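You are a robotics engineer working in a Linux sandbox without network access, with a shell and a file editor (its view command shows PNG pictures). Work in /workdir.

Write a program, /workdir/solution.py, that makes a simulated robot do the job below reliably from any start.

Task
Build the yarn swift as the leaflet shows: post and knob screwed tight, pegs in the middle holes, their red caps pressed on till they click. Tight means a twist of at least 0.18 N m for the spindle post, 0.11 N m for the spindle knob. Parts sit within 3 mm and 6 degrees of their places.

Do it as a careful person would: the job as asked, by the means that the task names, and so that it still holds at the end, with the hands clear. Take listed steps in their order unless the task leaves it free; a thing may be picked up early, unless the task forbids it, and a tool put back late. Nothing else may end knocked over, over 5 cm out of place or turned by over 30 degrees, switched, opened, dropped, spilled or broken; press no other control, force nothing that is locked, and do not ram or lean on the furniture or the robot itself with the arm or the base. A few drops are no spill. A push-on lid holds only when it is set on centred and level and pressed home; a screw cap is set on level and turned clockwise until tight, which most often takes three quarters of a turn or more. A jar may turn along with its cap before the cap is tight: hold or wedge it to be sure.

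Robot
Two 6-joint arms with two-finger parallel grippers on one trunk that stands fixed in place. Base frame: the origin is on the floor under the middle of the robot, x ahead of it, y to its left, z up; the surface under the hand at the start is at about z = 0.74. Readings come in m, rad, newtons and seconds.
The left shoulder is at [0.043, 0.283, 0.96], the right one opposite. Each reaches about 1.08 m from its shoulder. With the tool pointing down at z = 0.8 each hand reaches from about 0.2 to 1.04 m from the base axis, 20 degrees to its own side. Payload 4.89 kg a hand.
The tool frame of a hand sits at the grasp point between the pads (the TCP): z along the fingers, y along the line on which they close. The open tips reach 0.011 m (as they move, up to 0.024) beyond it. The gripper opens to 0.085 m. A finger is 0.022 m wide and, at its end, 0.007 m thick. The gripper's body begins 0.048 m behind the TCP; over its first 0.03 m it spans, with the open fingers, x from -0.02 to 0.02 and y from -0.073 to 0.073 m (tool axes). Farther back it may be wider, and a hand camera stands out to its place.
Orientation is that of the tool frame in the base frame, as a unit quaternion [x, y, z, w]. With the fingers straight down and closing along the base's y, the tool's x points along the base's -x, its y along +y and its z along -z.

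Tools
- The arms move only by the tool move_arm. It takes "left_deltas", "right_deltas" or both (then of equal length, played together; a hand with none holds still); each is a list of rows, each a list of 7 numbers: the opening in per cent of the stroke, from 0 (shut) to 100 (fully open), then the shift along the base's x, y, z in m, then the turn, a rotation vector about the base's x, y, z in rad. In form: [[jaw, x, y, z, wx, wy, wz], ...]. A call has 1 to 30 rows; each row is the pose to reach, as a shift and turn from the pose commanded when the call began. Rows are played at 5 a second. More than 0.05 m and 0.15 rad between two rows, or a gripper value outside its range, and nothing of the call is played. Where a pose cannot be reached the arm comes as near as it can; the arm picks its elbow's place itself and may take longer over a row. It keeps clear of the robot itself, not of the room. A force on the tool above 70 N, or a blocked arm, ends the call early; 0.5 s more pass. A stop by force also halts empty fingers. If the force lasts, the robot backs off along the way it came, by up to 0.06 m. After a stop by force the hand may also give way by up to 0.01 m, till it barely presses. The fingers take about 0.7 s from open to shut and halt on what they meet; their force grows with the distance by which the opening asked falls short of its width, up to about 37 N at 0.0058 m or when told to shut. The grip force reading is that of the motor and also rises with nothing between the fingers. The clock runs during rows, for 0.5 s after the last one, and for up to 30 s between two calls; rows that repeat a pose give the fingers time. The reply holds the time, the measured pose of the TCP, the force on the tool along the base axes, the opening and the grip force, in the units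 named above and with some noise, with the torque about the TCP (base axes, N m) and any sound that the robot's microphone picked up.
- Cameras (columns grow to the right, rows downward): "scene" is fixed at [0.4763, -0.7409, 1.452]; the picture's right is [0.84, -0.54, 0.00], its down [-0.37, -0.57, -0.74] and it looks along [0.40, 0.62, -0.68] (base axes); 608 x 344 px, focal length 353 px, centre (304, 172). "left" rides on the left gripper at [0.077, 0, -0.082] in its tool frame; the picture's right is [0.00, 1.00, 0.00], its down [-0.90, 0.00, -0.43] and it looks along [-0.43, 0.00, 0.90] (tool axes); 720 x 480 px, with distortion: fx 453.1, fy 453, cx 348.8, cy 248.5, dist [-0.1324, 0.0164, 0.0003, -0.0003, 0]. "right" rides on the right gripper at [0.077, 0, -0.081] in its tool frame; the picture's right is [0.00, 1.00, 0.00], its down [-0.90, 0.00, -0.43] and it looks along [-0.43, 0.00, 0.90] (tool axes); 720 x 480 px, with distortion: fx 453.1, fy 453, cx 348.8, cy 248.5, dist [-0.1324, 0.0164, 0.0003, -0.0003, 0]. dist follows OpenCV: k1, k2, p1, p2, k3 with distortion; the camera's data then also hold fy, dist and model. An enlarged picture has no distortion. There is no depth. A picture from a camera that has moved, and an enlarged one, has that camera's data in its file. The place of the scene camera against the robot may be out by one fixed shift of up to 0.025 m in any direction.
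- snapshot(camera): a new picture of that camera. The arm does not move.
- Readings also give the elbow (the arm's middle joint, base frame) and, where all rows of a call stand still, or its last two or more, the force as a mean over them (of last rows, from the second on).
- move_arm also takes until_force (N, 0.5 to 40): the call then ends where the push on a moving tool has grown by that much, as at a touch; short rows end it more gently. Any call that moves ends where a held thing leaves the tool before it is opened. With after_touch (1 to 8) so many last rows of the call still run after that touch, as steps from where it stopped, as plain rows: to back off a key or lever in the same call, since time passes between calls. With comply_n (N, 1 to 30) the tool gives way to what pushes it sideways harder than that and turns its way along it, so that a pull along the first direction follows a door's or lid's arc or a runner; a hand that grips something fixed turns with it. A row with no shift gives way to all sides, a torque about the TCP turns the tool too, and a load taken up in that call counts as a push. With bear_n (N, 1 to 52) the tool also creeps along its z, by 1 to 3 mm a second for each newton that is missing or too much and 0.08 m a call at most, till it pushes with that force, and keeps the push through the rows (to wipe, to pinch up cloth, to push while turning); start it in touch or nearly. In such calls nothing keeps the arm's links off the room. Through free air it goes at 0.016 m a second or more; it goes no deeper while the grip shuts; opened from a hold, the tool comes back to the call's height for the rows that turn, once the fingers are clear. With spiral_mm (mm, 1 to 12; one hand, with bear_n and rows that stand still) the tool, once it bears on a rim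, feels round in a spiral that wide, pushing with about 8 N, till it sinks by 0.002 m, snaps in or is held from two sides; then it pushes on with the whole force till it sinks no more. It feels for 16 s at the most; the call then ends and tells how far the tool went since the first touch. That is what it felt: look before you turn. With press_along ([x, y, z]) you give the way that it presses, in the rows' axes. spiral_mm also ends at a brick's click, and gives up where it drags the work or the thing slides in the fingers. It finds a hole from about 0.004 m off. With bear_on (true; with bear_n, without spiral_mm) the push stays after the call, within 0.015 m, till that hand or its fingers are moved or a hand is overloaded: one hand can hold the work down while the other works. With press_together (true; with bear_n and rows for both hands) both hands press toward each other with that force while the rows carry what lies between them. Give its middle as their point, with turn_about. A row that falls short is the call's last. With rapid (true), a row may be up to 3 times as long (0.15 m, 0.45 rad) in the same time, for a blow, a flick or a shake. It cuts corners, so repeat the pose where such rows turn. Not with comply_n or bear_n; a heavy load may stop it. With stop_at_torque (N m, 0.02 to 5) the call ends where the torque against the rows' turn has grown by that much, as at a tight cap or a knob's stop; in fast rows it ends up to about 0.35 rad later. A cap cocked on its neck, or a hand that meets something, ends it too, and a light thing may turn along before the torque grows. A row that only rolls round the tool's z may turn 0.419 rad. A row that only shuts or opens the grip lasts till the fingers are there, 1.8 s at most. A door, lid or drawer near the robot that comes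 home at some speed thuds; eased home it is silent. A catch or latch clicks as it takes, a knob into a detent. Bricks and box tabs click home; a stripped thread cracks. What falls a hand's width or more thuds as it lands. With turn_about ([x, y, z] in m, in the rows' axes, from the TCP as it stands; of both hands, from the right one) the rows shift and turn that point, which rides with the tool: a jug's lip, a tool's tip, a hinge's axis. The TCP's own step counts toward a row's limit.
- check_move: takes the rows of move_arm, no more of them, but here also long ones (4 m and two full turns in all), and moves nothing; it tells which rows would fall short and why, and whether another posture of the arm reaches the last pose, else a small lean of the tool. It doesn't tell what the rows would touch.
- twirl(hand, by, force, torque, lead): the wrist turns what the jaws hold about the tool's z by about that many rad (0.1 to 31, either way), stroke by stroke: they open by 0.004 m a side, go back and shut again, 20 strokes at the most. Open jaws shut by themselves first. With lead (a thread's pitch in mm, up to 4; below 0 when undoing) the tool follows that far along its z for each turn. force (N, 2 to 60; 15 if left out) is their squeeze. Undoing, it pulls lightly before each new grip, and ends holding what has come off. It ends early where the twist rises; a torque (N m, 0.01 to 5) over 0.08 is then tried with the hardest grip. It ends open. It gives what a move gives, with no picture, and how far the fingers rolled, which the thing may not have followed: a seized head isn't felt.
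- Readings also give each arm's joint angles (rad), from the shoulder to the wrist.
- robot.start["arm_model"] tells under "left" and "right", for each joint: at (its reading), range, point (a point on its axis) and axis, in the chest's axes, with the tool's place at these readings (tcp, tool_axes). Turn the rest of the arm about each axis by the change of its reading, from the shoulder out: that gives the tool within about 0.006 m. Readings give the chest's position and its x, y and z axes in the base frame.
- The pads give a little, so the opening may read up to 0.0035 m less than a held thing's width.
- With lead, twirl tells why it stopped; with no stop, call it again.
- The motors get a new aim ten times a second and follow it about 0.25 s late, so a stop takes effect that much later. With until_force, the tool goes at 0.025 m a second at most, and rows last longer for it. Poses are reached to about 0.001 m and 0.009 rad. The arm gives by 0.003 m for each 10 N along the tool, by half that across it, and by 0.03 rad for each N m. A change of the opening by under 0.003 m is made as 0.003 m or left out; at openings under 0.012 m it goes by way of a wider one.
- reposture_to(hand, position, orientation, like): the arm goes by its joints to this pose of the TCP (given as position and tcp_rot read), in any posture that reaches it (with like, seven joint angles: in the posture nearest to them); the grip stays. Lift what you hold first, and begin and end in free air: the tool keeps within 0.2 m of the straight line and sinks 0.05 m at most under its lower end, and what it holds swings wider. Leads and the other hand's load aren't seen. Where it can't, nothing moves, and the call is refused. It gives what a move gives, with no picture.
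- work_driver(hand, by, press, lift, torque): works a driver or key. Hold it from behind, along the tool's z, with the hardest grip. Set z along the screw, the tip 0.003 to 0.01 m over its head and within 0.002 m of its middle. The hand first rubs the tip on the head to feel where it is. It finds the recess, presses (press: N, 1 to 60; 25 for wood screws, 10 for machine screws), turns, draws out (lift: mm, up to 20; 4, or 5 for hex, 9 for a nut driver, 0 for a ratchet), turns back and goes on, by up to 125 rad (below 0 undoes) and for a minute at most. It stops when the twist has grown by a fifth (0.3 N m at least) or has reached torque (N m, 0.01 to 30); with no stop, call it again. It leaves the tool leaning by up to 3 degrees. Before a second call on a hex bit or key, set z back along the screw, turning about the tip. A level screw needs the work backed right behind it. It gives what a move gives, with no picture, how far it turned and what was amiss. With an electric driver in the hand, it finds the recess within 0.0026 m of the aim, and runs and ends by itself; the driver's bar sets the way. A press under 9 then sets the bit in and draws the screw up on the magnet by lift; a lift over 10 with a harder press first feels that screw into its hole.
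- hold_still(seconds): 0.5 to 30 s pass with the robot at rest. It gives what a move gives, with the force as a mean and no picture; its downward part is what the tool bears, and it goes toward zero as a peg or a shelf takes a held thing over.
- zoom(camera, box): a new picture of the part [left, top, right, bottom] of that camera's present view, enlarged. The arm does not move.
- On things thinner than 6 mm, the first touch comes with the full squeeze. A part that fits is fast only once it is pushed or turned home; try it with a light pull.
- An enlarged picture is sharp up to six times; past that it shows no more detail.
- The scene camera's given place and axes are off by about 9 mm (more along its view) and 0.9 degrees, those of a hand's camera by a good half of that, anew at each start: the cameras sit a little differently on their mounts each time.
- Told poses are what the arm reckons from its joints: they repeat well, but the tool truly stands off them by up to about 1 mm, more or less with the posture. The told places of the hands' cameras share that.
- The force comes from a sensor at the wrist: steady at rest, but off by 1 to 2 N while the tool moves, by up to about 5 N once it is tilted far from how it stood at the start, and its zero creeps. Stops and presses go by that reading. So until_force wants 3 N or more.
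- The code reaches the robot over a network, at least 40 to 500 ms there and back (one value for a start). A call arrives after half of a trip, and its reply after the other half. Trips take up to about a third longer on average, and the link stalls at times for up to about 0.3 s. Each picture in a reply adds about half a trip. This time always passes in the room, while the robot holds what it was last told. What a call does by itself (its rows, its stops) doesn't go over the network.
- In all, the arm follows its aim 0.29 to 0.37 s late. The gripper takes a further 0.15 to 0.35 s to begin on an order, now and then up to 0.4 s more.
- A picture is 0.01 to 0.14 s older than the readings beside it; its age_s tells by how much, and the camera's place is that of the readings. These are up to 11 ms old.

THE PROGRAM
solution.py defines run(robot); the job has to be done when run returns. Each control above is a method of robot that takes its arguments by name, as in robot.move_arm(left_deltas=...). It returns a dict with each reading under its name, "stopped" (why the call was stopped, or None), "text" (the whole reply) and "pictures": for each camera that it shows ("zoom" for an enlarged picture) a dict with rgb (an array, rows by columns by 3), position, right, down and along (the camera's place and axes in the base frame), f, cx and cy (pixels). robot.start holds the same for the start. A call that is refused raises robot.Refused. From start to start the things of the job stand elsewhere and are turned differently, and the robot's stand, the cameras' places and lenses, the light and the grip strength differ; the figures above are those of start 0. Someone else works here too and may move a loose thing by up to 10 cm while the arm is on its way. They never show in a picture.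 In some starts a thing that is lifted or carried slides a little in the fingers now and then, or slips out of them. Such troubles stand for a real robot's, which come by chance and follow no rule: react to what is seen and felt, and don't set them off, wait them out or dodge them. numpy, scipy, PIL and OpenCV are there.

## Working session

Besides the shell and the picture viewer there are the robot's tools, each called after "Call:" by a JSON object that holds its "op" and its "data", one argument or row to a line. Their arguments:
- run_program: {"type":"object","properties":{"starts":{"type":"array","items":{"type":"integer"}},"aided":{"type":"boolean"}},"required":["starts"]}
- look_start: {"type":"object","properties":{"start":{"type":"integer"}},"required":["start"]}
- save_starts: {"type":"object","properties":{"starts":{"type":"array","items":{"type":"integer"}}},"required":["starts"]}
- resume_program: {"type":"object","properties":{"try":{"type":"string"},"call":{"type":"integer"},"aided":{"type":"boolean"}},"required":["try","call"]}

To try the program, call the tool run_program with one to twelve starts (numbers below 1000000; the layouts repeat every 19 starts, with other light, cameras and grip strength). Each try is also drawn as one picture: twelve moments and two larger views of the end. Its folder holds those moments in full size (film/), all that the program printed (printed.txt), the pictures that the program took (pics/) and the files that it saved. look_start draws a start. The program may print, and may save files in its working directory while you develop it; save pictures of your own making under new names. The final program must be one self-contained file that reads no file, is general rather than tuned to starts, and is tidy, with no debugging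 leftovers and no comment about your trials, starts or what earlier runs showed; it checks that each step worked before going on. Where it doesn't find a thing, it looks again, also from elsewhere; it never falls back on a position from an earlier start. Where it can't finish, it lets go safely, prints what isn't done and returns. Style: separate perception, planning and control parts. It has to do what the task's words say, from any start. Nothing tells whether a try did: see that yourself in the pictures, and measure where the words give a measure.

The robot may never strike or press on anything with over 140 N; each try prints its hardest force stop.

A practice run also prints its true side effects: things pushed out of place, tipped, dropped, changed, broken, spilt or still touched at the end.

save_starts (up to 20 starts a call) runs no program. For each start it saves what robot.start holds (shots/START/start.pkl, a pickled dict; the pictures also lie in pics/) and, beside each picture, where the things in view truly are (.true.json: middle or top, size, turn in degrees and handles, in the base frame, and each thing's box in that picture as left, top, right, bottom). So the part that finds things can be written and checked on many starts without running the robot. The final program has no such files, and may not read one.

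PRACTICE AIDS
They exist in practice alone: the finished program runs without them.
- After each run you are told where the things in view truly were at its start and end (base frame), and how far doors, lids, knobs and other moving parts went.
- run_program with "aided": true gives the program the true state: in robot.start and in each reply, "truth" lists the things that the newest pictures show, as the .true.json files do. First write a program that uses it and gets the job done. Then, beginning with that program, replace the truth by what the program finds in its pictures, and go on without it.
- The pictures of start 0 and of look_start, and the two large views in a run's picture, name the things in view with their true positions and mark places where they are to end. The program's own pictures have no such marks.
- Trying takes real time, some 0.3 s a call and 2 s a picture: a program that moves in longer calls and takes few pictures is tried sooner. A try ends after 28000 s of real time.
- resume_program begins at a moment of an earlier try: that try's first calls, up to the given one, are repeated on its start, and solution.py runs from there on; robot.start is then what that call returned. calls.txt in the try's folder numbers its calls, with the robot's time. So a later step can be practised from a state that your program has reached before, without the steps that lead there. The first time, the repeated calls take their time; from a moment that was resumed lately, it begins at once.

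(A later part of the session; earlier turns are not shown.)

```bash
cd /workdir && cat src/e_job.py
```

```text
# ======================================================================================
# The job
# ======================================================================================

# Rounds of places to look at the table from: x, distance to the arm's own side, z, and the tool's tilt.
SURVEY_ROUNDS = (((0.62, 0.50, 1.17, 0.0), (0.78, 0.50, 1.17, 0.1), (0.78, 0.14, 1.17, 0.1), (0.62, 0.14, 1.17, 0.0)),
                 ((0.50, 0.32, 1.10, 0.3), (0.70, 0.66, 1.12, 0.2), (0.88, 0.60, 1.12, 0.4), (0.88, 0.32, 1.15, 0.4),
                  (0.70, 0.00, 1.12, 0.4)))
# Looks at the washers: the tool's lean, tilt and roll, its distance, and how far it stands aside.
CALIBRATION_LOOKS = ((0, 0, 0, 0.24, 0.10), (0, 0, 0, 0.24, -0.10), (0.35, 0, 0, 0.15, 0), (0, 0, 1.5, 0.14, 0),
                     (0, 0, 0, 0.14, 0), (0, 0, -1.5, 0.14, 0), (-0.35, 0, 0, 0.15, 0), (0, 0.25, 0, 0.18, 0))
# The heights over its place to which a part is lowered, and below which it has found its way in.
LOWERING = {"post": (-3 * MM, 7.5 * MM), "knob": (-3 * MM, 7.5 * MM), "washer": (-3 * MM, 8 * MM),
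            "peg": (0.7 * MM, 8 * MM), "cap": (1.8 * MM, 5.5 * MM)}
MOST_TROUBLES = 14


class Workshop:
    """The hands at the table: how they get about and how they look at things."""

    def __init__(self, robot):
        self.link = Link(robot)
        self.hands = {side: Hand(self.link, side) for side in ("left", "right")}
        self.scene = Scene()
        self.planner = Planner(self.scene, [hand.arm for hand in self.hands.values()])

    def travel(self, hand, tool, opening=None, parking=True):
        """Take a hand through free air to a pose, with the other one out of the way."""
        goal = hand.arm.posture(tool, 0.05)
        if goal is None:
            raise Trouble(f"a pose is out of the {hand.side} arm's reach")
        other = next(other for other in self.hands.values() if other is not hand)
        if parking:
            self.park(other)
        load = [] if other.load is None else other.load.solids()
        room = self.planner.room(more=arm_as_solids(other.arm, other.posture, other.width) + load)
        opening = opening or hand.opening
        carried = hand.carried() if hand.load else np.vstack([hand.carried(), hand_spheres(round(opening, 3))])
        stops = room.route(hand.arm, hand.posture, goal, carried)
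        if stops is None:
            raise Trouble(f"there is no free way for the {hand.side} arm")
        hand.opening = opening
        hand.follow(stops)

    def park(self, hand):
        rest = pose((0.50, 0.52 * hand.arm.sign, 1.10), TOOL_DOWN)
        if np.linalg.norm(hand.tool[:3, 3] - rest[:3, 3]) > 0.02:
            self.travel(hand, rest, parking=False)

    def wide_views(self, hand, stops):
        views = []
        for x, y, z, tilt in stops:
            self.travel(hand, pose((x, y * hand.arm.sign, z), tool_rotation(0, tilt)))
            if hand.opening < JAW_STROKE - MM:
                hand.set_jaws(JAW_STROKE)
            views.append(hand.snapshot())
        return views

    def calibrate(self, hand, washers):
        """Look at the washers from several sides to learn how the hand's camera sits; give their poses."""
        views = []
        for farther, enough in ((0.0, 0.65), (0.03, 0.4)):
            middle = (washers[0][:3, 3] + washers[1][:3, 3]) / 2
            for lean, tilt, roll, distance, aside in CALIBRATION_LOOKS:
                twist = turn((1, 0, 0), lean) @ turn(UP, roll)
                tool = viewpoint(hand.arm, middle, distance + farther, aside, tilt, twist)
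                if tool is not None:
                    self.travel(hand, tool)
                    views.append(hand.close_up(middle, 0.062))
            mount, found, support = calibrate(views, washers, hand.mount)
            note(hand.side, mount * 1000, [w[:3, 3] * 1000 for w in found], support)
            if support > enough:
                hand.mount = mount
                return found
        raise Trouble(f"the {hand.side} camera could not be calibrated")

    def first_look(self):
        """Find the washers, calibrate the cameras on them, and then find everything else."""
        views, washers = {side: [] for side in self.hands}, []
        for stops in SURVEY_ROUNDS:
            for side, hand in self.hands.items():
                views[side] += self.wide_views(hand, stops)
            every = views["left"] + views["right"]
            if not washers and len(found := find_washers(every)) == 2:
                self.scene.leaflet, washers = find_leaflet(every), found
                for side in ("right", "left"):
                    washers = self.calibrate(self.hands[side], washers)
                    for view in views[side]:
                        view.mount_on(self.hands[side].mount)
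            if washers:
                find_fixtures(self.scene, every, washers)
                find_lost(self.scene, every)
                if not self.scene.in_state("lost"):
                    return
        raise Trouble("not found: " + ", ".join(part.kind for part in self.scene.in_state("lost")))

    def survey(self):
        """Look over the whole table again, and from further places where something is missing."""
        views = []
        for stops in SURVEY_ROUNDS:
            for hand in self.hands.values():
                views += self.wide_views(hand, stops)
            update_scene(self.scene, views)
            note("survey lost", [p.kind for p in self.scene.in_state("lost")])
            if not self.scene.in_state("lost"):
                return

    def look_at_swift(self, hand):
        self.travel(hand, viewpoint(hand.arm, self.scene.base[:3, 3], 0.33))
        if not refit_swift(self.scene, [hand.snapshot()]):
            raise Trouble("the swift is not where it was")

    def check_load(self, hand):
        frame = locate_load(hand.views_of(hand.load), hand.load, hand.tool, hand.pads)
        if frame is None:
            raise Trouble(f"the {hand.load.kind} does not sit right between the fingers")
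        hand.hold_at(frame)


class Builder(Workshop):
    """Carries out the planner's moves until the swift stands."""

    # Taking and leaving parts

    def approach(self, hand, move, parking=True):
        """Go over a part and look where it is exactly; give the tool's pose for the grasp."""
        part, grasp = move.part, move.grasp
        note("PICK", part.kind, "seat" if move.seat else "by", hand.side, grasp.cost, move.cost, part.frame[:3, 3], hand.arm.posture(grasp.at(part.frame)))
        self.travel(hand, hover_over(hand.arm, grasp.at(part.frame), HOVER), grasp.opening, parking)
        frame = locate_part(self.scene, hand.views_of(part), part)
        if frame is None:
            raise Trouble(f"the {part.kind} is not where it was")
        turned, part.frame = np.linalg.norm(change_between(part.frame, frame)[3:]), frame
        if turned > 0.3:
            raise Surprise(f"the {part.kind} lies another way")
        hand.slide(hover_over(hand.arm, grasp.at(frame), 0.05))
        return grasp.at(frame)

    def straddle(self, hand, move):
        """Come down with a finger on either side of a part."""
        tool = self.approach(hand, move)
        stopped = hand.slide(tool, 5 * MM, until_force=6)
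        note(" down", stopped, (hand.tool - tool)[:3, 3] * 1000)
        if stopped and hand.tool[2, 3] > tool[2, 3] + 2 * MM:
            raise Trouble(f"something is in the way to the {move.part.kind}")

    def grip(self, hand, move):
        self.straddle(hand, move)
        if move.part.kind == "washer" and move.part.frame[2, 3] < TABLE_Z + 3 * MM:
            hand.slide(shifted(hand.aim, -UP * 6 * MM), 1.5 * MM, until_force=3)
            note(" touched", (hand.tool - move.grasp.at(move.part.frame))[2, 3] * 1000, hand.force)
        if not hand.grip(move.grasp.width):
            hand.set_jaws(move.grasp.opening)
            raise Trouble(f"the {move.part.kind} could not be gripped")
        note(" closed", hand.width * 1000, hand.force)

    def leave(self, hand, frame):
        hand.let_go(frame)
        hand.rise()
        hand.refine_aim()

    def push_along(self, hand, move, force):
        """Follow a move's way with the fingers about its bar; give where that ends, or None if it is blocked."""
        error = move.part.frame @ inverse(move.drag[0])
        tools = drag_tools(move.grasp, [error @ frame for frame in move.drag])
        stopped = hand.play(tools[1:] + tools[-1:], until_force=force)
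        note(" dragged", stopped, hand.force)
        return None if stopped else error @ move.goal

    def drag(self, hand, move):
        """Pull a bar over the table."""
        self.grip(hand, move)
        frame = self.push_along(hand, move, 15)
        hand.set_jaws(move.grasp.width + RELEASE_PLAY)
        move.part.settle(frame)
        if frame is None:
            raise Trouble(f"the {move.part.kind} met something")
        hand.rise()

    def turn_arms(self, hand, move):
        """Nudge the swift's arms round without gripping them, so that they do not rock."""
        self.straddle(hand, move)
        frame = self.push_along(hand, move, 6)
        if frame is None:
            raise Trouble("the swift's arms met something")
        self.scene.move_swift(self.scene.base, frame @ inverse(move.seat.place))
        hand.rise(step=6 * MM)
        self.look_at_swift(hand)

    def set_down(self, hand, goal, sure=True):
        """Put the load on the table or into its rack; when not sure, leave it wherever it touches."""
        kind = hand.load.kind
        self.travel(hand, hover_over(hand.arm, goal @ hand.grasp.tool, 0.045))
        if sure:
            self.check_load(hand)
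        short = hand.lower(goal, 0.035, -3 * MM)
        if kind == "peg" and short > 3 * MM:
            short = hand.feel_for_hole(goal)
        if short > 4 * MM + hand.grasp.drop and sure:
            raise Trouble(f"something is in the way of the {kind}")
        self.leave(hand, shifted(goal, (hand.load.frame - goal)[:3, 3] * (1, 1, 0)))

    def hand_over(self, giver, move):
        """Hold a bar up for the other hand, which takes it over its top face and lays it down."""
        part, taker, grasp = move.part, self.hands[move.partner.arm.side], move.partner.grasp
        self.travel(giver, move.goal @ giver.grasp.tool)
        self.check_load(giver)
        giver.slide(move.goal @ giver.grasp.tool)
        self.travel(taker, drawn_back(grasp.at(part.frame)), grasp.opening, parking=False)
        if taker.slide(grasp.at(part.frame), 5 * MM, until_force=6) or not taker.grip(grasp.width):
            taker.withdraw(grasp.opening)
            raise Trouble(f"the {part.kind} could not be taken over")
        note(" TAKEN OVER", taker.width * 1000, taker.force, giver.force)
        giver.load = None
        taker.take_on(part, grasp)
        part.origin = move.partner.goal
        giver.withdraw(move.grasp.opening)
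        self.set_down(taker, move.partner.goal)

    # Putting parts into the swift

    def bring(self, hand, seat, twin):
        """Take the load over its seat and look at both; give the pose that it has to take."""
        scene, room = self.scene, self.planner.room()
        over = shifted(scene.place_of(seat) @ twin @ hand.grasp.tool, UP * (seat.entry + 0.02))
        self.travel(hand, seat_viewpoint(hand.arm, room, over, mouth_of(scene, seat), seat.kind, hand.grasp))
        self.check_load(hand)
        refit_swift(scene, [hand.snapshot()], hand.load.solids())
        view = hand.close_up(mouth_of(scene, seat), 0.035 if seat.kind == "upper base" else 0.02)
        place = locate_seat(scene, view, seat, hand.load.solids())
        if place is None:
            raise Trouble(f"the seat of the {seat.kind} is not where it was")
        tool = place @ twin @ hand.grasp.tool
        askew = seat.kind in TWISTS and (flat_distance(tool, place) > 2.5 * MM or tool[2, 2] > -0.999)
        if askew or room.gap_along(hand.arm, [shifted(tool, UP * 6 * MM)], hand_spheres(round(hand.width, 3))) < 0:
            raise Trouble(f"the {seat.kind} has to be gripped anew")
        hand.slide(shifted(tool, UP * (seat.entry + 0.02)))
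        return place @ twin

    def level_off(self, hand, goal):
        """Raise a load that has slid down on its way in, so that it does not hold the swift's arm down."""
        frame = locate_load(hand.views_of(hand.load), hand.load, hand.tool, hand.pads, self.scene.solids())
        if frame is not None and frame[2, 3] < hand.load.frame[2, 3] - 2 * MM:
            note(" LEVEL OFF", (frame - hand.load.frame)[:3, 3] * 1000)
            hand.slide(shifted(hand.aim, UP * (goal[2, 3] - frame[2, 3])), 1.5 * MM)

    def insert(self, hand, move):
        """Lower the load into its seat, looking again where it misses; give the pose that it has there."""
        seat = move.seat
        twin = pose(rotation=(inverse(self.scene.place_of(seat)) @ move.goal)[:3, :3])
        end, found = LOWERING.get(seat.kind, (-3 * MM, 3 * MM))
        for _ in range(3):
            goal = self.bring(hand, seat, twin)
            short = hand.lower(goal, seat.entry + 5 * MM, end)
            if seat.kind in ("peg", "cap"):
                self.level_off(hand, shifted(goal, UP * end))
            else:
                for _ in range(2):
                    short = hand.feel_for_hole(goal) if short > found else short
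                if short < seat.entry:
                    shift = (hand.load.frame - goal)[:3, 3] * (1, 1, 0)
                    self.scene.move_swift(shifted(self.scene.base, shift), shifted(self.scene.rotor, shift))
            if short < found:
                return goal
            hand.rise(seat.entry + 0.02 - short, 3 * MM)
        raise Trouble(f"the {seat.kind} does not go into its seat")

    def screw_on(self, hand, seat):
        """Screw down the gripped part that sits on its thread."""
        try:
            hand.screw(seat.entry - 3 * MM, TWISTS[seat.kind])
        finally:
            hand.set_jaws(hand.grasp.width + RELEASE_PLAY)
        seat.fast = True
        hand.rise()
        self.look_at_swift(hand)

    def press_on(self, moves):
        """Press caps home from above with shut fingers, all at once."""
        hands, tops = [self.hands[move.arm.side] for move in moves], []
        for hand, move in zip(hands, moves):
            tool = self.approach(hand, move, parking=hand is hands[0])
            tops.append(poke(to_world(move.part.frame, (0, 0, CAP_HEIGHT)), tool[:3, :3]))
            hand.set_jaws(0.0)
        loose = [move.seat for move in moves if not move.seat.fast]
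        snaps = press_till_snaps(hands, tops, len(loose), 42)
        for seat in loose[:snaps]:
            seat.fast = True
        for hand in hands:
            hand.rise(0.03)
        if snaps < len(loose):
            raise Trouble("a cap does not click")

    def fit(self, hand, move):
        """Build the load into the swift and look that it sits there."""
        part, seat = move.part, move.seat
        if seat.kind == "lower base":
            self.set_down(hand, move.goal)
            self.scene.move_swift(part.frame, part.frame)
            goal = part.frame
        else:
            goal = self.insert(hand, move)
        if seat.kind in TWISTS:
            hand.load = None
            self.scene.fill(seat, part)
            self.screw_on(hand, seat)
            return
        if hand.load is not None:
            self.leave(hand, goal)
        self.scene.fill(seat, part)
        frame = locate_part(self.scene, hand.views_of(part), part)
        if frame is None or flat_distance(frame, part.frame) > 5 * MM:
            raise Trouble(f"the {part.kind} is not seen in its seat")

    # The course of the job

    def carry_out(self, move):
        hand, built = self.hands[move.arm.side], move.part.state == "built"
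        self.link.sounds = ""
        if move.drag:
            (self.turn_arms if built else self.drag)(hand, move)
        elif built and move.part.kind == "cap":
            self.press_on([move, move.partner] if move.partner else [move])
        elif built:
            self.grip(hand, move)
            hand.grasp = move.grasp
            self.screw_on(hand, move.seat)
        else:
            self.grip(hand, move)
            hand.take_on(move.part, move.grasp)
            hand.rise()
            self.check_load(hand)
            if move.partner:
                self.hand_over(hand, move)
            elif move.seat is None:
                self.set_down(hand, move.goal)
            else:
                self.fit(hand, move)
        if "thud" in self.link.sounds:
            raise Trouble("something fell")

    def empty_hands(self):
        """Draw the hands up out of the work and put back what they hold."""
        for hand in self.hands.values():
            hand.back_off()
            if hand.load is not None:
                move = self.planner.put_back(hand.arm, hand.load, hand.grasp)
                self.set_down(hand, hand.load.origin if move is None else move.goal, sure=False)

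    def build(self):
        """Work through the leaflet; after any trouble, and once at the end, look at everything anew."""
        unsure, checked, troubles = False, False, 0
        for _ in range(120):
            tried = []
            try:
                if unsure:
                    self.empty_hands()
                    self.survey()
                    unsure, checked = False, True
                elif move := self.planner.next_move():
                    checked, tried = False, [move.grasp.at(move.part.frame)]
                    self.carry_out(move)
                elif checked:
                    return
                else:
                    unsure = True
            except Trouble as trouble:
                print("Looking again:", trouble)
                note("TROUBLE", trouble)
                unsure, troubles = not isinstance(trouble, Surprise), troubles + 1
                self.planner.failed += tried * unsure
                if troubles > MOST_TROUBLES:
                    break
            save_state(self)
        raise Trouble("the job does not get on")

    def stand_clear(self):
        self.empty_hands()
        for hand in self.hands.values():
            self.park(hand)


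def run(robot):
    builder = Builder(robot)
    try:
        builder.first_look()
        builder.scene.move_swift(*[builder.planner.choose_site()] * 2)
        builder.build()
        print("The swift is built.")
    except Trouble as trouble:
        missing = [seat.kind for seat in builder.scene.seats if not seat.fast]
        print(f"Stopped, as {trouble}. Not in place: {', '.join(missing)}.")
    try:
        builder.stand_clear()
    except Trouble as trouble:
        print(f"The hands could not be parked, as {trouble}.")
```

```bash
cd /workdir && cat exp/note.py exp/go.py exp/drops.py exp/p48.py; for f in dev/sv.py dev/st.py dev/insp.py dev/dbg.py dev/at.py dev/lg.sh dev/ed.py dev/plan.py dev/topple.py; do echo "=== $f"; cat $f; done; ls runs | tail -30; df -h /workdir | tail -1
```

```text
import pickle, base64, traceback, time, zlib
np.set_printoptions(suppress=True,precision=2,linewidth=200)
class Spy:
    calls=0; t=0
    def __init__(self,robot): self._r=robot; self.start=robot.start; self.Refused=robot.Refused
    def __getattr__(self,name):
        f=getattr(self._r,name)
        def g(**k):
            r=f(**k); Spy.calls+=1; Spy.t=r.get('time_s',Spy.t)
            if r.get('heard'): note('  HEARD',name,r['heard'],[l for l in r['text'].split('\n') if 'snap' in l.lower()][:2] if 'snap' in r['heard'] else '')
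            if r.get('stopped') and not ({'until_force','bear_n'}&set(k)): note('  STOPPED',r['stopped'])
            return r
        return g
def note(*a):
    with open('log.txt','a') as f: print(Spy.calls,*[round(float(x),3) if isinstance(x,(float,np.floating)) else x for x in a],file=f)
def save_state(w):
    c=w.scene
    st=dict(calls=Spy.calls,parts=[(p.frame,p.state,p.origin) for p in c.parts],seats=[None if s.part is None else c.parts.index(s.part) for s in c.seats],fast=[s.fast for s in c.seats],
      leaf=None if c.leaflet is None else (c.leaflet.frame,c.leaflet.half),
      plain={k:v for k,v in vars(c).items() if isinstance(v,(np.ndarray,float,int,bool,str,type(None)))},
      hands={s:dict(mount=h.mount,aim=h.aim,opening=h.opening,aim_readings=h.aim_readings,first_tool=h.first_tool,
         first_picture={k:(v if k!='rgb' else np.zeros_like(v)) for k,v in h.first_picture.items()},
         load=None if h.load is None else c.parts.index(h.load),grasp=None if h.grasp is None else dict(vars(h.grasp))) for s,h in w.hands.items()})
    open(f'state_{Spy.calls}.z','wb').write(zlib.compress(pickle.dumps(st))); note('STATE',round(Spy.t))
def load_state(robot,blob):
    st=pickle.loads(zlib.decompress(base64.b64decode(blob))); robot.start.setdefault('pictures',{})
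    for s in st['hands']: robot.start['pictures'][s]=st['hands'][s]['first_picture']
    w=Builder(robot); c=w.scene; Spy.calls=st['calls']; vars(c).update(st['plain'])
    for p,(f,s,o) in zip(c.parts,st['parts']): p.frame,p.state,p.origin=f,s,o
    for s,i in zip(c.seats,st['seats']): s.part=None if i is None else c.parts[i]
    for s,f in zip(c.seats,st.get('fast',[i is not None for i in st['seats']])): s.fast=f
    c.leaflet=None if st['leaf'] is None else Solid(*st['leaf'])
    for s,d in st['hands'].items():
        h=w.hands[s]; vars(h).update(d); h.load=None if d['load'] is None else c.parts[d['load']]; h.grasp=None if d['grasp'] is None else Grasp(**d['grasp'])
    return w
def begin(robot):
    robot=Spy(robot)
    if 'BLOBS' in globals(): return load_state(robot,BLOBS[min(BLOBS,key=lambda t:abs(t-robot.start['time_s']))])
    if 'BLOB' in globals(): return load_state(robot,BLOB)
    w=Builder(robot); w.first_look(); w.scene.move_swift(*[w.planner.choose_site()]*2); note('site',w.scene.base[:2,3],yaw_of(w.scene.base)); save_state(w); return w
MOST_TROUBLES=6
def run(robot):
    try:
        w=begin(robot)
        try: w.build(); note('BUILT'); print('BUILT')
        except Trouble as e: note('GAVE UP',e)
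        w.stand_clear()
    except Exception: note('CRASH',traceback.format_exc()); print(traceback.format_exc()[-600:])
IDS={(0.4992, 0.2551, 1.0432): 3, (0.6921, 0.3006, 1.0252): 8, (0.5437, 0.2438, 1.0471): 5, (0.5903, 0.2462, 1.0219): 17, (0.5943, 0.2752, 0.9908): 9, (0.5412, 0.1468, 0.9932): 2, (0.5416, 0.2444, 1.0048): 11, (0.5859, 0.2091, 1.0055): 13, (0.5386, 0.1538, 1.0029): 6, (0.5295, 0.1835, 0.9833): 14, (0.6062, 0.3241, 1.0221): 7, (0.5489, 0.2252, 0.9833): 0, (0.7186, 0.2938, 0.984): 10, (0.5495, 0.3877, 1.0318): 18, (0.578, 0.1692, 1.0576): 15, (0.5934, 0.2955, 1.0583): 12, (0.5848, 0.3085, 0.9825): 16, (0.59, 0.262, 1.0895): 4, (0.5793, 0.2382, 1.0303): 1}
# practice only: open the fingers during a carry.  PLAN[start] = [(kind, n-th carry, share of the way or 'lean')]
_follow=Hand.follow; _count={}
def follow(self,stops):
    if self.load is not None:
        k=self.load.kind; _count[k]=_count.get(k,0)+1
        for kind,n,how in PLAN.get(IDS.get(tuple(self.link.robot.start['left_position'])),[]):
            if kind==k and n==_count[k]:
                note('INJECT',kind,how); keep=self.opening
                if how=='lean':
                    p=self.pads; a=self.load.frame[:3,0]
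                    for s in (1,-1):
                        t=pose(p+UP*.02,turn(a,s*1.1))@shifted(self.aim,-p)
                        if self.arm.posture(t,.1) is not None: break
                    self.slide(t); self.opening=.085; self.play([self.aim]*4); self.opening=keep
                    self.slide(shifted(self.aim,UP*.05))
                else:
                    way=stops[:1]+[q for a,b in zip(stops,stops[1:]) for q in self.arm.sweep(a,b,.02,.08)]; i=int(len(way)*how)
                    if i>18: self.play([self.arm.tool(q) for q in way[:i-18]])
                    tools=[self.arm.tool(q) for q in way[max(i-18,0):i+6]]; rows=self.rows(tools)
                    for r in rows[self.side+'_deltas'][-6:]: r[0]=min(100,r[0]+20)
                    self.arrive(self.link.call('move_arm',**rows),tools)
                    self.set_jaws(keep)
                self.play([self.aim]*4)
    return _follow(self,stops)
Hand.follow=follow
PLAN={0:[('cap',3,.5)],1:[('lower base',1,'lean')],2:[('peg',3,.5)],3:[('upper arm',1,'lean')],4:[('knob',1,.5)],11:[('post',2,.5)],15:[('lower arm',1,.4)],16:[('upper base',2,.4)],13:[('spacer',1,.5),('washer',2,.5)]}
=== dev/sv.py
# offline survey views
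exec(open('/workdir/dev/st.py').read())
from at import pics
_st=pickle.load(open('/workdir/shots/0/start.pkl','rb'))
def _cam(side):
    v=View(_st['pictures'][side]); t=pose(_st[side+'_position'],Rotation.from_quat(_st[side+'_tcp_rot']).as_matrix()); return inverse(t)@v.told
def states(run): return sorted(int(f.split('_')[-1][:-2]) for f in glob.glob(f'/workdir/runs/{run}/state_*.z'))
def zoom_side(run,c):
    l=[x for x in open(f'/workdir/runs/{run}/log.txt') if ' PICK ' in x and int(x.split()[0])<=c]
    return 'left' if l and ' left ' in l[-1] else 'right'
def views(run,a,b,w=None,width=.085):
    w=w or state(run,states(run)[0]); out=[]
    calls={int(l.split()[0]):l for l in open(f'/workdir/runs/{run}/calls.txt') if l[0].isdigit()}
    for c,f in pics(run,a,b):
        name=f.split('/')[-1]; side='left' if 'left' in name else 'right' if 'right' in name else zoom_side(run,c)
        p=load_pic(f); v=View(p,w.hands[side].mount); 
        if p.get('dist') is not None:
            tool=v.told@inverse(_cam(side)); v.fingers=[s.placed(tool) for s in finger_solids(width)]
        v.call=c; out.append(v)
    return out
PAL=np.array([[0,0,0],[40,110,60],[255,0,0],[255,220,0],[120,60,20],[240,190,110],[255,255,255],[130,130,150],[255,0,255]])
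def topimg(top,path='/tmp/a.png',k=2):
    im=(top.shares@PAL).astype(np.uint8)[::-1,::-1]; cv2.imwrite(path,cv2.resize(im[...,::-1],None,fx=k,fy=k,interpolation=cv2.INTER_NEAREST))
=== dev/st.py
# offline: load a saved state with a stub robot
exec(open('/workdir/dev/dbg.py').read())
exec(open('/workdir/exp/note.py').read())
def note(*a): print(*a)
class Stub:
    Refused=Exception
    def __init__(s):
        s.start=pickle.load(open('/workdir/shots/0/start.pkl','rb'))
def state(run,call):
    return load_state(Stub(),base64.b64encode(open(f'/workdir/runs/{run}/state_{call}.z','rb').read()))
=== dev/insp.py
# replays the close looks before picks: insp.py KIND RUN...
exec(open('/workdir/dev/sv.py').read())
import re
def job(run):
    out=[]; L=open(f'/workdir/runs/{run}/log.txt').read().split('\n'); global note
    for i,l in enumerate(L):
        t=l.split()
        if len(t)>2 and t[1]=='PICK' and re.search('PICK ('+sys.argv[1]+')',l):
            c0=int(t[0]); nxt=[x for x in L[i+1:i+3] if ' inspect ' in x]
            if not nxt: continue
            c1=int(nxt[0].split()[0]); w=state(run,max(s for s in states(run) if s<=c0)); kind=re.search(r'PICK (.*?) (seat|by)',l).group(1)
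            xyz=np.array(re.search(r'\[(.*?)\]',l).group(1).split(),float)
            part=min([p for p in w.scene.all_of(kind) if p.frame is not None],key=lambda p:np.linalg.norm(p.frame[:3,3]-xyz))
            if part.state!='loose': continue
            n=[]; note=lambda *a:n.append(' '.join(str(round(x,2)) if isinstance(x,float) else str(x) for x in a))
            t0=time.time(); f=locate_part(w.scene,views(run,c0+1,c1,w,GRIPS[kind][0]+.016),part)
            out.append(f'{run} {c1} '+' | '.join(n)+(' NONE' if f is None else ' SWITCH' if f[:3,2]@part.frame[:3,2]<.9 else '')+f' {time.time()-t0:.1f}s')
    return '\n'.join(out)
if __name__=='__main__':
    from multiprocessing import Pool
    with Pool(2) as P: print('\n'.join(P.map(job,sys.argv[2:])))
=== dev/dbg.py
import sys,glob,pickle,os; sys.path[:0]=['/workdir','/workdir/dev']
from tools import load_pic,montage
for _f in sorted(glob.glob('/workdir/src/[a-e]_*.py')): exec(compile(open(_f).read(),_f,'exec'))
np.set_printoptions(suppress=True,precision=2,linewidth=200)
def overlay(v,members,frame,obs=(),col=(0,0,255),im=None):
    im=v.rgb.copy() if im is None else im
    _,px,n=visible_edges(v,members,frame,obs)
    for p in px: cv2.circle(im,(int(round(p[0]*16)),int(round(p[1]*16))),20,col,-1,cv2.LINE_AA,4)
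    return im
=== dev/at.py
# at.py RUN FROM TO [scale]: pictures taken between two calls -> /tmp/a.png
import sys,glob; sys.path[:0]=['/workdir']
from tools import *
def pics(run,a,b):
    calls=[l.split() for l in open(f'/workdir/runs/{run}/calls.txt') if l[0].isdigit()]
    shots=[int(c[0]) for c in calls if c[3] in('zoom','snapshot')]
    f=[x for x in sorted(glob.glob(f'/workdir/runs/{run}/pics/*.png'),key=lambda x:int(x.split('/')[-1].split('_')[0])) if not x.split('/')[-1].startswith('000')]
    shots=shots[len(shots)-len(f):]
    return [(c,x) for c,x in zip(shots,f) if a<=c<=b]
if __name__=='__main__':
    out=[]
    for spec in sys.argv[1].split(','):
        run,a,b=spec.split(':'); out+=pics(run,int(a),int(b))
    print([c for c,x in out]); sc=float(sys.argv[2]) if len(sys.argv)>2 else .5
    montage([x for c,x in out],min(len(out),int(2/sc)),'/tmp/a.png',sc)
=== dev/lg.sh
#!/bin/bash
# lg.sh RUN FROM TO : log lines between two calls
awk -v a=$2 -v b=$3 '$1>=a && $1<=b' /workdir/runs/$1/log.txt | grep -v "${4:-check\|  firm\|slid?}" | cut -c1-150
=== dev/ed.py
def edit(p,pairs):
    p='/workdir/'+p; s=open(p).read()
    for a,b in pairs:
        if isinstance(a,tuple):
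            assert s.count(a[0])==1,(p,a[0],s.count(a[0]))
            i=s.index(a[0]); j=s.index(a[1],i+1) if a[1] else len(s); s=s[:i]+b+s[j:]
        else:
            assert s.count(a)==1,(p,a,s.count(a)); s=s.replace(a,b)
    open(p,'w').write(s)
=== dev/plan.py
# planning-only dry run over the detected layouts (optionally shaken): python3 dev/plan.py [seed] [layouts...]
import sys,glob,pickle,time; sys.path[:0]=['/workdir','/workdir/dev']
for _f in sorted(glob.glob('/workdir/src/[a-c]_*.py')): exec(compile(open(_f).read(),_f,'exec'))
from draw import draw
from tools import montage
L=pickle.load(open('/workdir/dev/layouts.pkl','rb'))
def scene_of(i,seed=0):
    l=L[i]; s=Scene(); s.table_edge=l['edge']; s.leaflet=Solid(*l['leaf'])
    for k,f in l['parts']:
        next(p for p in s.all_of(k) if p.state=='lost').settle(f.copy(),'fixed' if k in('rack','holder') else 'loose')
    rng=np.random.default_rng(seed*100+i)
    if seed:
        for p in s.parts:
            if p.kind in('rack','holder','peg','washer'): continue
            for _ in range(30):
                f=shifted(pose(p.frame[:3,3],turn(UP,rng.normal()*0.25)@p.frame[:3,:3]),heading(rng.uniform(0,6.3))*rng.uniform(0,0.07))
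                sp=placed_spheres(p.kind,f)
                if clearance(sp,s.solids([p]))>0.012 and sp[:,0].min()>s.table_edge+0.01 and min(np.hypot(f[0,3]-.06,abs(f[1,3])-.42),9)<1.03: p.frame=f; break
    return s
def work(a):
    i,seed=a; s=scene_of(i,seed); P=Planner(s,[Arm('left'),Arm('right')]); t=time.time(); out=[]; worst=0
    s.base=s.rotor=P.choose_site(); ok=True
    for n in range(55):
        if not s.open_seats(): break
        t1=time.time()
        try: m=P.next_move()
        except Trouble as e: out.append('!!'+str(e)); ok=False; break
        worst=max(worst,time.time()-t1)
        if m.seat: 
            was=m.part.state=='built'; s.fill(m.seat,m.part); m.seat.fast=was or m.part.kind!='cap'
            if was and m.part.kind=='cap':
                if m.partner: m.partner.seat.fast=True; out.append(f'P{m.grasp.cost:.1f}/{m.partner.grasp.cost:.1f}')
                else: out.append('SINGLE')
            if m.cost>3: out.append(f'({m.part.kind} {m.cost:.1f})')
        else:
            m.part.frame=m.goal; lean=np.linalg.norm(change_between(np.eye(4),m.grasp.tip)[3:])
            if m.part.kind!='post' or m.cost>4: out.append(('DRAG ' if m.drag else '')+m.part.kind+(f' lean{lean:.1f}' if lean>.01 else '')+f' {m.cost:.1f}')
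    else: out.append('!!LOOP'); ok=False
    print(i,s.base[:2,3].round(2),round(np.degrees(yaw_of(s.base))),f'{time.time()-t:.0f}s/{worst:.0f}',', '.join(out),flush=True)
    return ok,draw(s.parts,s.leaflet,s.table_edge,f'{i} {seed}')
if __name__=='__main__':
    from multiprocessing import Pool
    seed=int(sys.argv[1]) if len(sys.argv)>1 else 0; ids=[int(x) for x in sys.argv[2:]] or range(19)
    with Pool(2) as Q: r=Q.map(work,[(i,seed) for i in ids],1)
    bad=[im for ok,im in r if not ok]
    if bad: montage(bad,min(3,len(bad)),'/tmp/a.png')
=== dev/topple.py
# planning-only: a part lies toppled somewhere when its turn comes.  topple.py KIND PITCH ROLL N
exec(open('/workdir/dev/plan.py').read().split("def work")[0])
def work(a):
    kind,pitch,roll,n=a; rng=np.random.default_rng(n); i=int(rng.integers(19)); s=scene_of(i); P=Planner(s,[Arm('left'),Arm('right')])
    s.base=s.rotor=P.choose_site(); target=[x for x in s.seats if x.kind==kind][-1]
    for seat in s.seats[:s.seats.index(target)]:
        s.fill(seat,next(p for p in s.all_of(seat.kind) if p.state=='loose')); seat.fast=True
    for p in s.in_state('loose'):
        if any(clearance(placed_spheres(p.kind,p.frame),q.solids())<.005 for q in s.in_state('built')): p.state='lost'
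    part=next(p for p in s.all_of(kind) if p.state!='built'); o=part.frame[:2,3].copy(); part.state='loose'
    for _ in range(3000):
        xy=o+(s.base[:2,3]-o)*rng.uniform()+rng.normal(size=2)*.04; f=resting(kind,*xy,rng.uniform(0,6.3),pitch,roll); sp=placed_spheres(kind,f)
        if clearance(sp,s.solids([part]))>.006 and sp[:,0].min()>s.table_edge: break
    part.frame=f; out=[]; t=time.time(); ok=False
    for _ in range(5):
        try: m=P.next_move()
        except Trouble as e: out.append('!!'+str(e)); break
        tl=lambda fr,g:round(float(np.arccos(np.clip(-(fr@g.tool)[2,2],-1,1))),2)
        out.append(f'{m.part.kind} {"SEAT" if m.seat and not m.drag else "drag" if m.drag else "hand" if m.partner else "by"} {tl(m.part.frame,m.grasp)}>{tl(m.goal,m.grasp)} c{m.cost:.1f}')
        if m.seat and m.drag: s.move_swift(s.base,m.goal@inverse(m.seat.place))
        elif m.seat: ok=True; break
        else: m.part.frame=(m.partner or m).goal
    print(kind,pitch,roll,n,'L',i,f[:2,3].round(2),f'{time.time()-t:.0f}s',' | '.join(out),flush=True)
    return ok,draw(s.parts,s.leaflet,s.table_edge,f'{kind} {n}')
if __name__=='__main__':
    from multiprocessing import Pool
    jobs=[(k,float(p),float(r),n) for spec in sys.argv[2:] for k,p,r in [spec.split(':')] for n in range(int(sys.argv[1]))]
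    with Pool(2) as Q: r=Q.map(work,jobs,1)
    bad=[im for ok,im in r if not ok]
    if bad: montage(bad[:9],min(3,len(bad)),'/tmp/a.png')
041_start2
042_start2
043_start3
044_start3
045_start2
046_start1
047_start10
047_start11
047_start12
047_start13
047_start14
047_start17
047_start18
047_start5
047_start6
047_start7
047_start8
047_start9
048_start0
048_start1
048_start11
048_start13
048_start14
048_start15
048_start16
048_start2
048_start3
048_start4
048_start7
048_start8
/dev/vda        252G  5.7G   76G   7% /
```

```bash
cd /workdir && for r in 048_start3 048_start8 048_start4; do echo == $r; dev/lg.sh $r 0 55 "xxx" | head -40; done; grep -h "found?" runs/048_start*/log.txt | awk '{k=$3; if($3=="lower"||$3=="upper")k=$3" "$4; print k, $(NF-1), $NF}' | sort | awk '{k=$1; if(NF==4)k=$1" "$2; a[k]=a[k]" "$(NF-1)"/"$NF} END{for(k in a) print k":"a[k]}'
```

```text
== 048_start3
34 right [ 2.42  3.19 -0.56 -2.32  4.05 -4.14] [array([799.72, 310.22, 754.46]), array([859.9 , 310.17, 754.48])] 0.807
52 left [ 2.82  1.46  1.96 -2.67  8.24  3.41] [array([800.41, 310.54, 754.66]), array([860.58, 310.45, 754.46])] 0.785
52   other pose lower base 0.742 0.432 [ 0.87 -0.04  0.76] [0. 1. 0.]
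52  found? lower base [ 0.88 -0.04  0.74] [0. 0. 1.] 0.742 849
52   other pose upper base 0.732 0.625 [ 0.74 -0.02  0.76] [ 0.  0. -1.]
52  found? upper base [ 0.74 -0.02  0.74] [0. 0. 1.] 0.732 626
52   other pose lower arm 0.636 0.698 [0.9  0.53 0.76] [ 0.  0. -1.]
52  found? lower arm [0.9  0.53 0.76] [ 0.  0. -1.] 0.698 526
52   other pose upper arm 0.71 0.785 [ 0.83 -0.37  0.76] [ 0.  0. -1.]
52  found? upper arm [ 0.83 -0.37  0.76] [ 0.  0. -1.] 0.785 585
52  small cap 0.834
52  found? cap [ 1.04 -0.41  0.74] [0. 0. 1.] 1.0 108
52  small cap 0.757
52  found? cap [ 0.94 -0.22  0.74] [0. 0. 1.] 0.985 131
52  small cap 0.681
52  found? cap [ 0.66 -0.2   0.74] [0. 0. 1.] 1.0 94
52  small cap 0.604
52  found? cap [ 0.71 -0.2   0.74] [0. 0. 1.] 1.0 160
52  small knob 0.894
52  found? knob [0.86 0.19 0.74] [0. 0. 1.] 0.942 242
52  small spacer 0.847
52  found? spacer [0.93 0.22 0.74] [0. 0. 1.] 0.88 275
52  small post 0.718
52   other pose post 0.219 0.752 [0.69 0.32 0.75] [-1.  0.  0.]
52  found? post [0.69 0.32 0.75] [-1.  0.  0.] 0.752 311
52 site [ 0.72 -0.04] 0.785
52 STATE 97
52 PICK upper base by right 0.0 1.154 [ 0.74 -0.02  0.74] [ 0.36  0.93  1.2   0.    0.   -1.26]
== 048_start8
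34 right [  5.56  -4.83  -5.32  -6.6  -14.17  -4.73] [array([799.6 , 260.53, 754.36]), array([859.64, 260.51, 754.53])] 0.791
52 left [ 0.6   4.29 -7.46 -2.01 -5.05  1.34] [array([800.18, 261.06, 755.21]), array([860.35, 261.1 , 754.96])] 0.742
52   other pose lower base 0.679 0.44 [ 0.85 -0.09  0.77] [-0.    0.5  -0.87]
52  found? lower base [ 0.86 -0.1   0.74] [0. 0. 1.] 0.679 850
52   other pose upper base 0.656 0.534 [ 0.71 -0.04  0.76] [ 0.  0. -1.]
52  found? upper base [ 0.71 -0.04  0.74] [0. 0. 1.] 0.656 497
52   other pose lower arm 0.591 0.637 [0.93 0.43 0.76] [ 0.  0. -1.]
52  found? lower arm [0.93 0.43 0.76] [ 0.  0. -1.] 0.637 485
52   other pose upper arm 0.543 0.553 [ 0.87 -0.43  0.76] [ 0.  0. -1.]
52   other pose upper arm 0.543 0.637 [ 0.87 -0.43  0.74] [-0.01  0.04  1.  ]
52  found? upper arm [ 0.87 -0.43  0.74] [0. 0. 1.] 0.543 947
52  small cap 0.836
52  found? cap [ 0.99 -0.3   0.74] [0. 0. 1.] 1.0 159
52  small cap 0.816
52  found? cap [ 0.87 -0.27  0.74] [0. 0. 1.] 0.99 199
52  small cap 0.746
52  found? cap [ 0.68 -0.22  0.74] [0. 0. 1.] 1.0 99
52  small cap 0.744
52  found? cap [ 0.74 -0.26  0.74] [0. 0. 1.] 0.959 171
52  small knob 0.899
52  found? knob [0.94 0.08 0.74] [0. 0. 1.] 0.893 197
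52  small spacer 0.841
52  found? spacer [0.65 0.14 0.74] [0. 0. 1.] 0.77 183
52  small post 0.696
52   other pose post 0.178 0.722 [0.72 0.26 0.75] [-1.  0.  0.]
52  found? post [0.72 0.26 0.75] [-1.  0.  0.] 0.722 515
52 site [ 0.73 -0.1 ] 1.047
52 STATE 109
52 PICK upper base by left 0.0 1.197 [ 0.71 -0.04  0.74] [-0.45  0.96  1.13  0.    0.    1.27]
55 inspect upper base [-0.68  0.73  0.  ] 0.779 195
== 048_start4
34 right [ 1.24  3.15 -1.68 -1.3  -2.9  10.14] [array([800.7 , 210.23, 754.75]), array([860.94, 210.26, 754.86])] 0.815
52 left [-1.47 -1.75  0.73  1.68  2.05 -7.4 ] [array([799.69, 209.03, 755.41]), array([859.83, 209.03, 755.18])] 0.805
52   other pose lower base 0.609 0.403 [ 0.9  -0.02  0.76] [0. 1. 0.]
52  found? lower base [ 0.92 -0.02  0.74] [0. 0. 1.] 0.609 823
52   other pose upper base 0.558 0.445 [ 0.82 -0.12  0.76] [ 0.  0. -1.]
52   other pose upper base 0.558 0.566 [ 0.82 -0.12  0.74] [ 0.   -0.02  1.  ]
52  found? upper base [ 0.82 -0.12  0.74] [0. 0. 1.] 0.558 710
52   other pose lower arm 0.739 0.837 [0.72 0.45 0.76] [ 0.  0. -1.]
52  found? lower arm [0.72 0.45 0.76] [ 0.  0. -1.] 0.837 541
52   other pose upper arm 0.685 0.662 [ 0.91 -0.48  0.76] [-0.  0. -1.]
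52  found? upper arm [ 0.91 -0.48  0.74] [0. 0. 1.] 0.685 942
52  small cap 0.773
52   other pose cap 0.724 0.761 [ 0.99 -0.27  0.76] [-0.93  0.   -0.36]
52  found? cap [ 0.98 -0.28  0.74] [0. 0. 1.] 0.724 163
52  small cap 0.689
52  found? cap [ 0.77 -0.33  0.74] [0. 0. 1.] 0.943 140
52  small cap 0.657
52  found? cap [ 0.76 -0.26  0.74] [0. 0. 1.] 0.835 164
52  small cap 0.634
52   other pose cap 0.748 0.73 [ 0.71 -0.22  0.75] [-0.71  0.    0.71]
52  found? cap [ 0.71 -0.22  0.74] [0. 0. 1.] 0.748 163
52  small knob 0.854
52   other pose knob 0.718 0.438 [ 0.66 -0.02  0.76] [-1.  0.  0.]
52  found? knob [ 0.66 -0.    0.74] [0. 0. 1.] 0.718 78
52  small spacer 0.823
52  found? spacer [0.84 0.41 0.74] [0. 0. 1.] 0.915 248
52  small post 0.698
52   other pose post 0.197 0.591 [0.73 0.16 0.75] [-1.  0.  0.]
52   other pose post 0.591 0.189 [0.71 0.16 0.76] [0.05 0.05 1.  ]
52  found? post [0.73 0.16 0.75] [-1.  0.  0.] 0.591 430
52 site [ 0.73 -0.12] 1.047
52 STATE 98
52 PICK upper base by right 0.0 1.824 [ 0.82 -0.12  0.74] [ 0.21  1.02  1.02  0.    0.   -1.3 ]
lower arm: 0.637/485 0.672/1260 0.698/526 0.713/1207 0.732/1315 0.738/503 0.758/938 0.763/1065 0.763/890 0.775/1148 0.795/1040 0.809/514 0.837/541
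spacer: 0.667/336 0.746/347 0.77/183 0.788/363 0.792/284 0.805/185 0.81/364 0.84/282 0.86/344 0.88/275 0.905/189 0.906/361 0.915/248 0.934/366
cap: 0.724/163 0.748/163 0.748/210 0.75/192 0.75/60 0.758/95 0.768/142 0.776/174 0.791/158 0.795/166 0.805/210 0.807/181 0.819/193 0.819/94 0.825/171 0.835/164 0.842/95 0.843/197 0.85/127 0.853/75 0.855/173 0.868/174 0.872/187 0.874/183 0.877/106 0.882/178 0.887/177 0.892/195 0.921/164 0.927/150 0.943/140 0.947/187 0.959/171 0.963/160 0.984/128 0.984/185 0.985/131 0.989/94 0.99/199 0.992/129 0.992/133 0.995/190 1.0/108 1.0/146 1.0/159 1.0/160 1.0/62 1.0/68 1.0/94 1.0/99
upper base: 0.319/442 0.333/462 0.336/443 0.349/441 0.36/442 0.558/710 0.573/672 0.641/680 0.644/579 0.656/497 0.69/680 0.713/432 0.724/675 0.732/626 0.752/533 0.773/587 0.794/622 0.929/465
lower base: 0.604/667 0.609/823 0.614/446 0.637/433 0.639/862 0.67/537 0.679/850 0.704/822 0.705/816 0.728/815 0.738/846 0.742/849 0.779/792 0.799/806 0.83/843 0.838/746
knob: 0.625/355 0.667/120 0.675/231 0.683/161 0.718/78 0.743/276 0.758/161 0.767/189 0.769/117 0.772/171 0.773/163 0.805/241 0.886/245 0.893/197 0.942/242 0.964/165
peg: 0.536/619 0.644/45 0.74/420
post: 0.148/542 0.178/383 0.208/265 0.575/395 0.591/430 0.595/677 0.596/675 0.665/364 0.681/511 0.682/538 0.71/469 0.722/515 0.726/310 0.735/332 0.747/273 0.748/313 0.752/311 0.768/323
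upper arm: 0.543/947 0.685/942 0.756/840 0.759/908 0.773/516 0.781/947 0.785/585 0.833/880 0.844/835 0.85/958 0.865/839 0.869/1120
```

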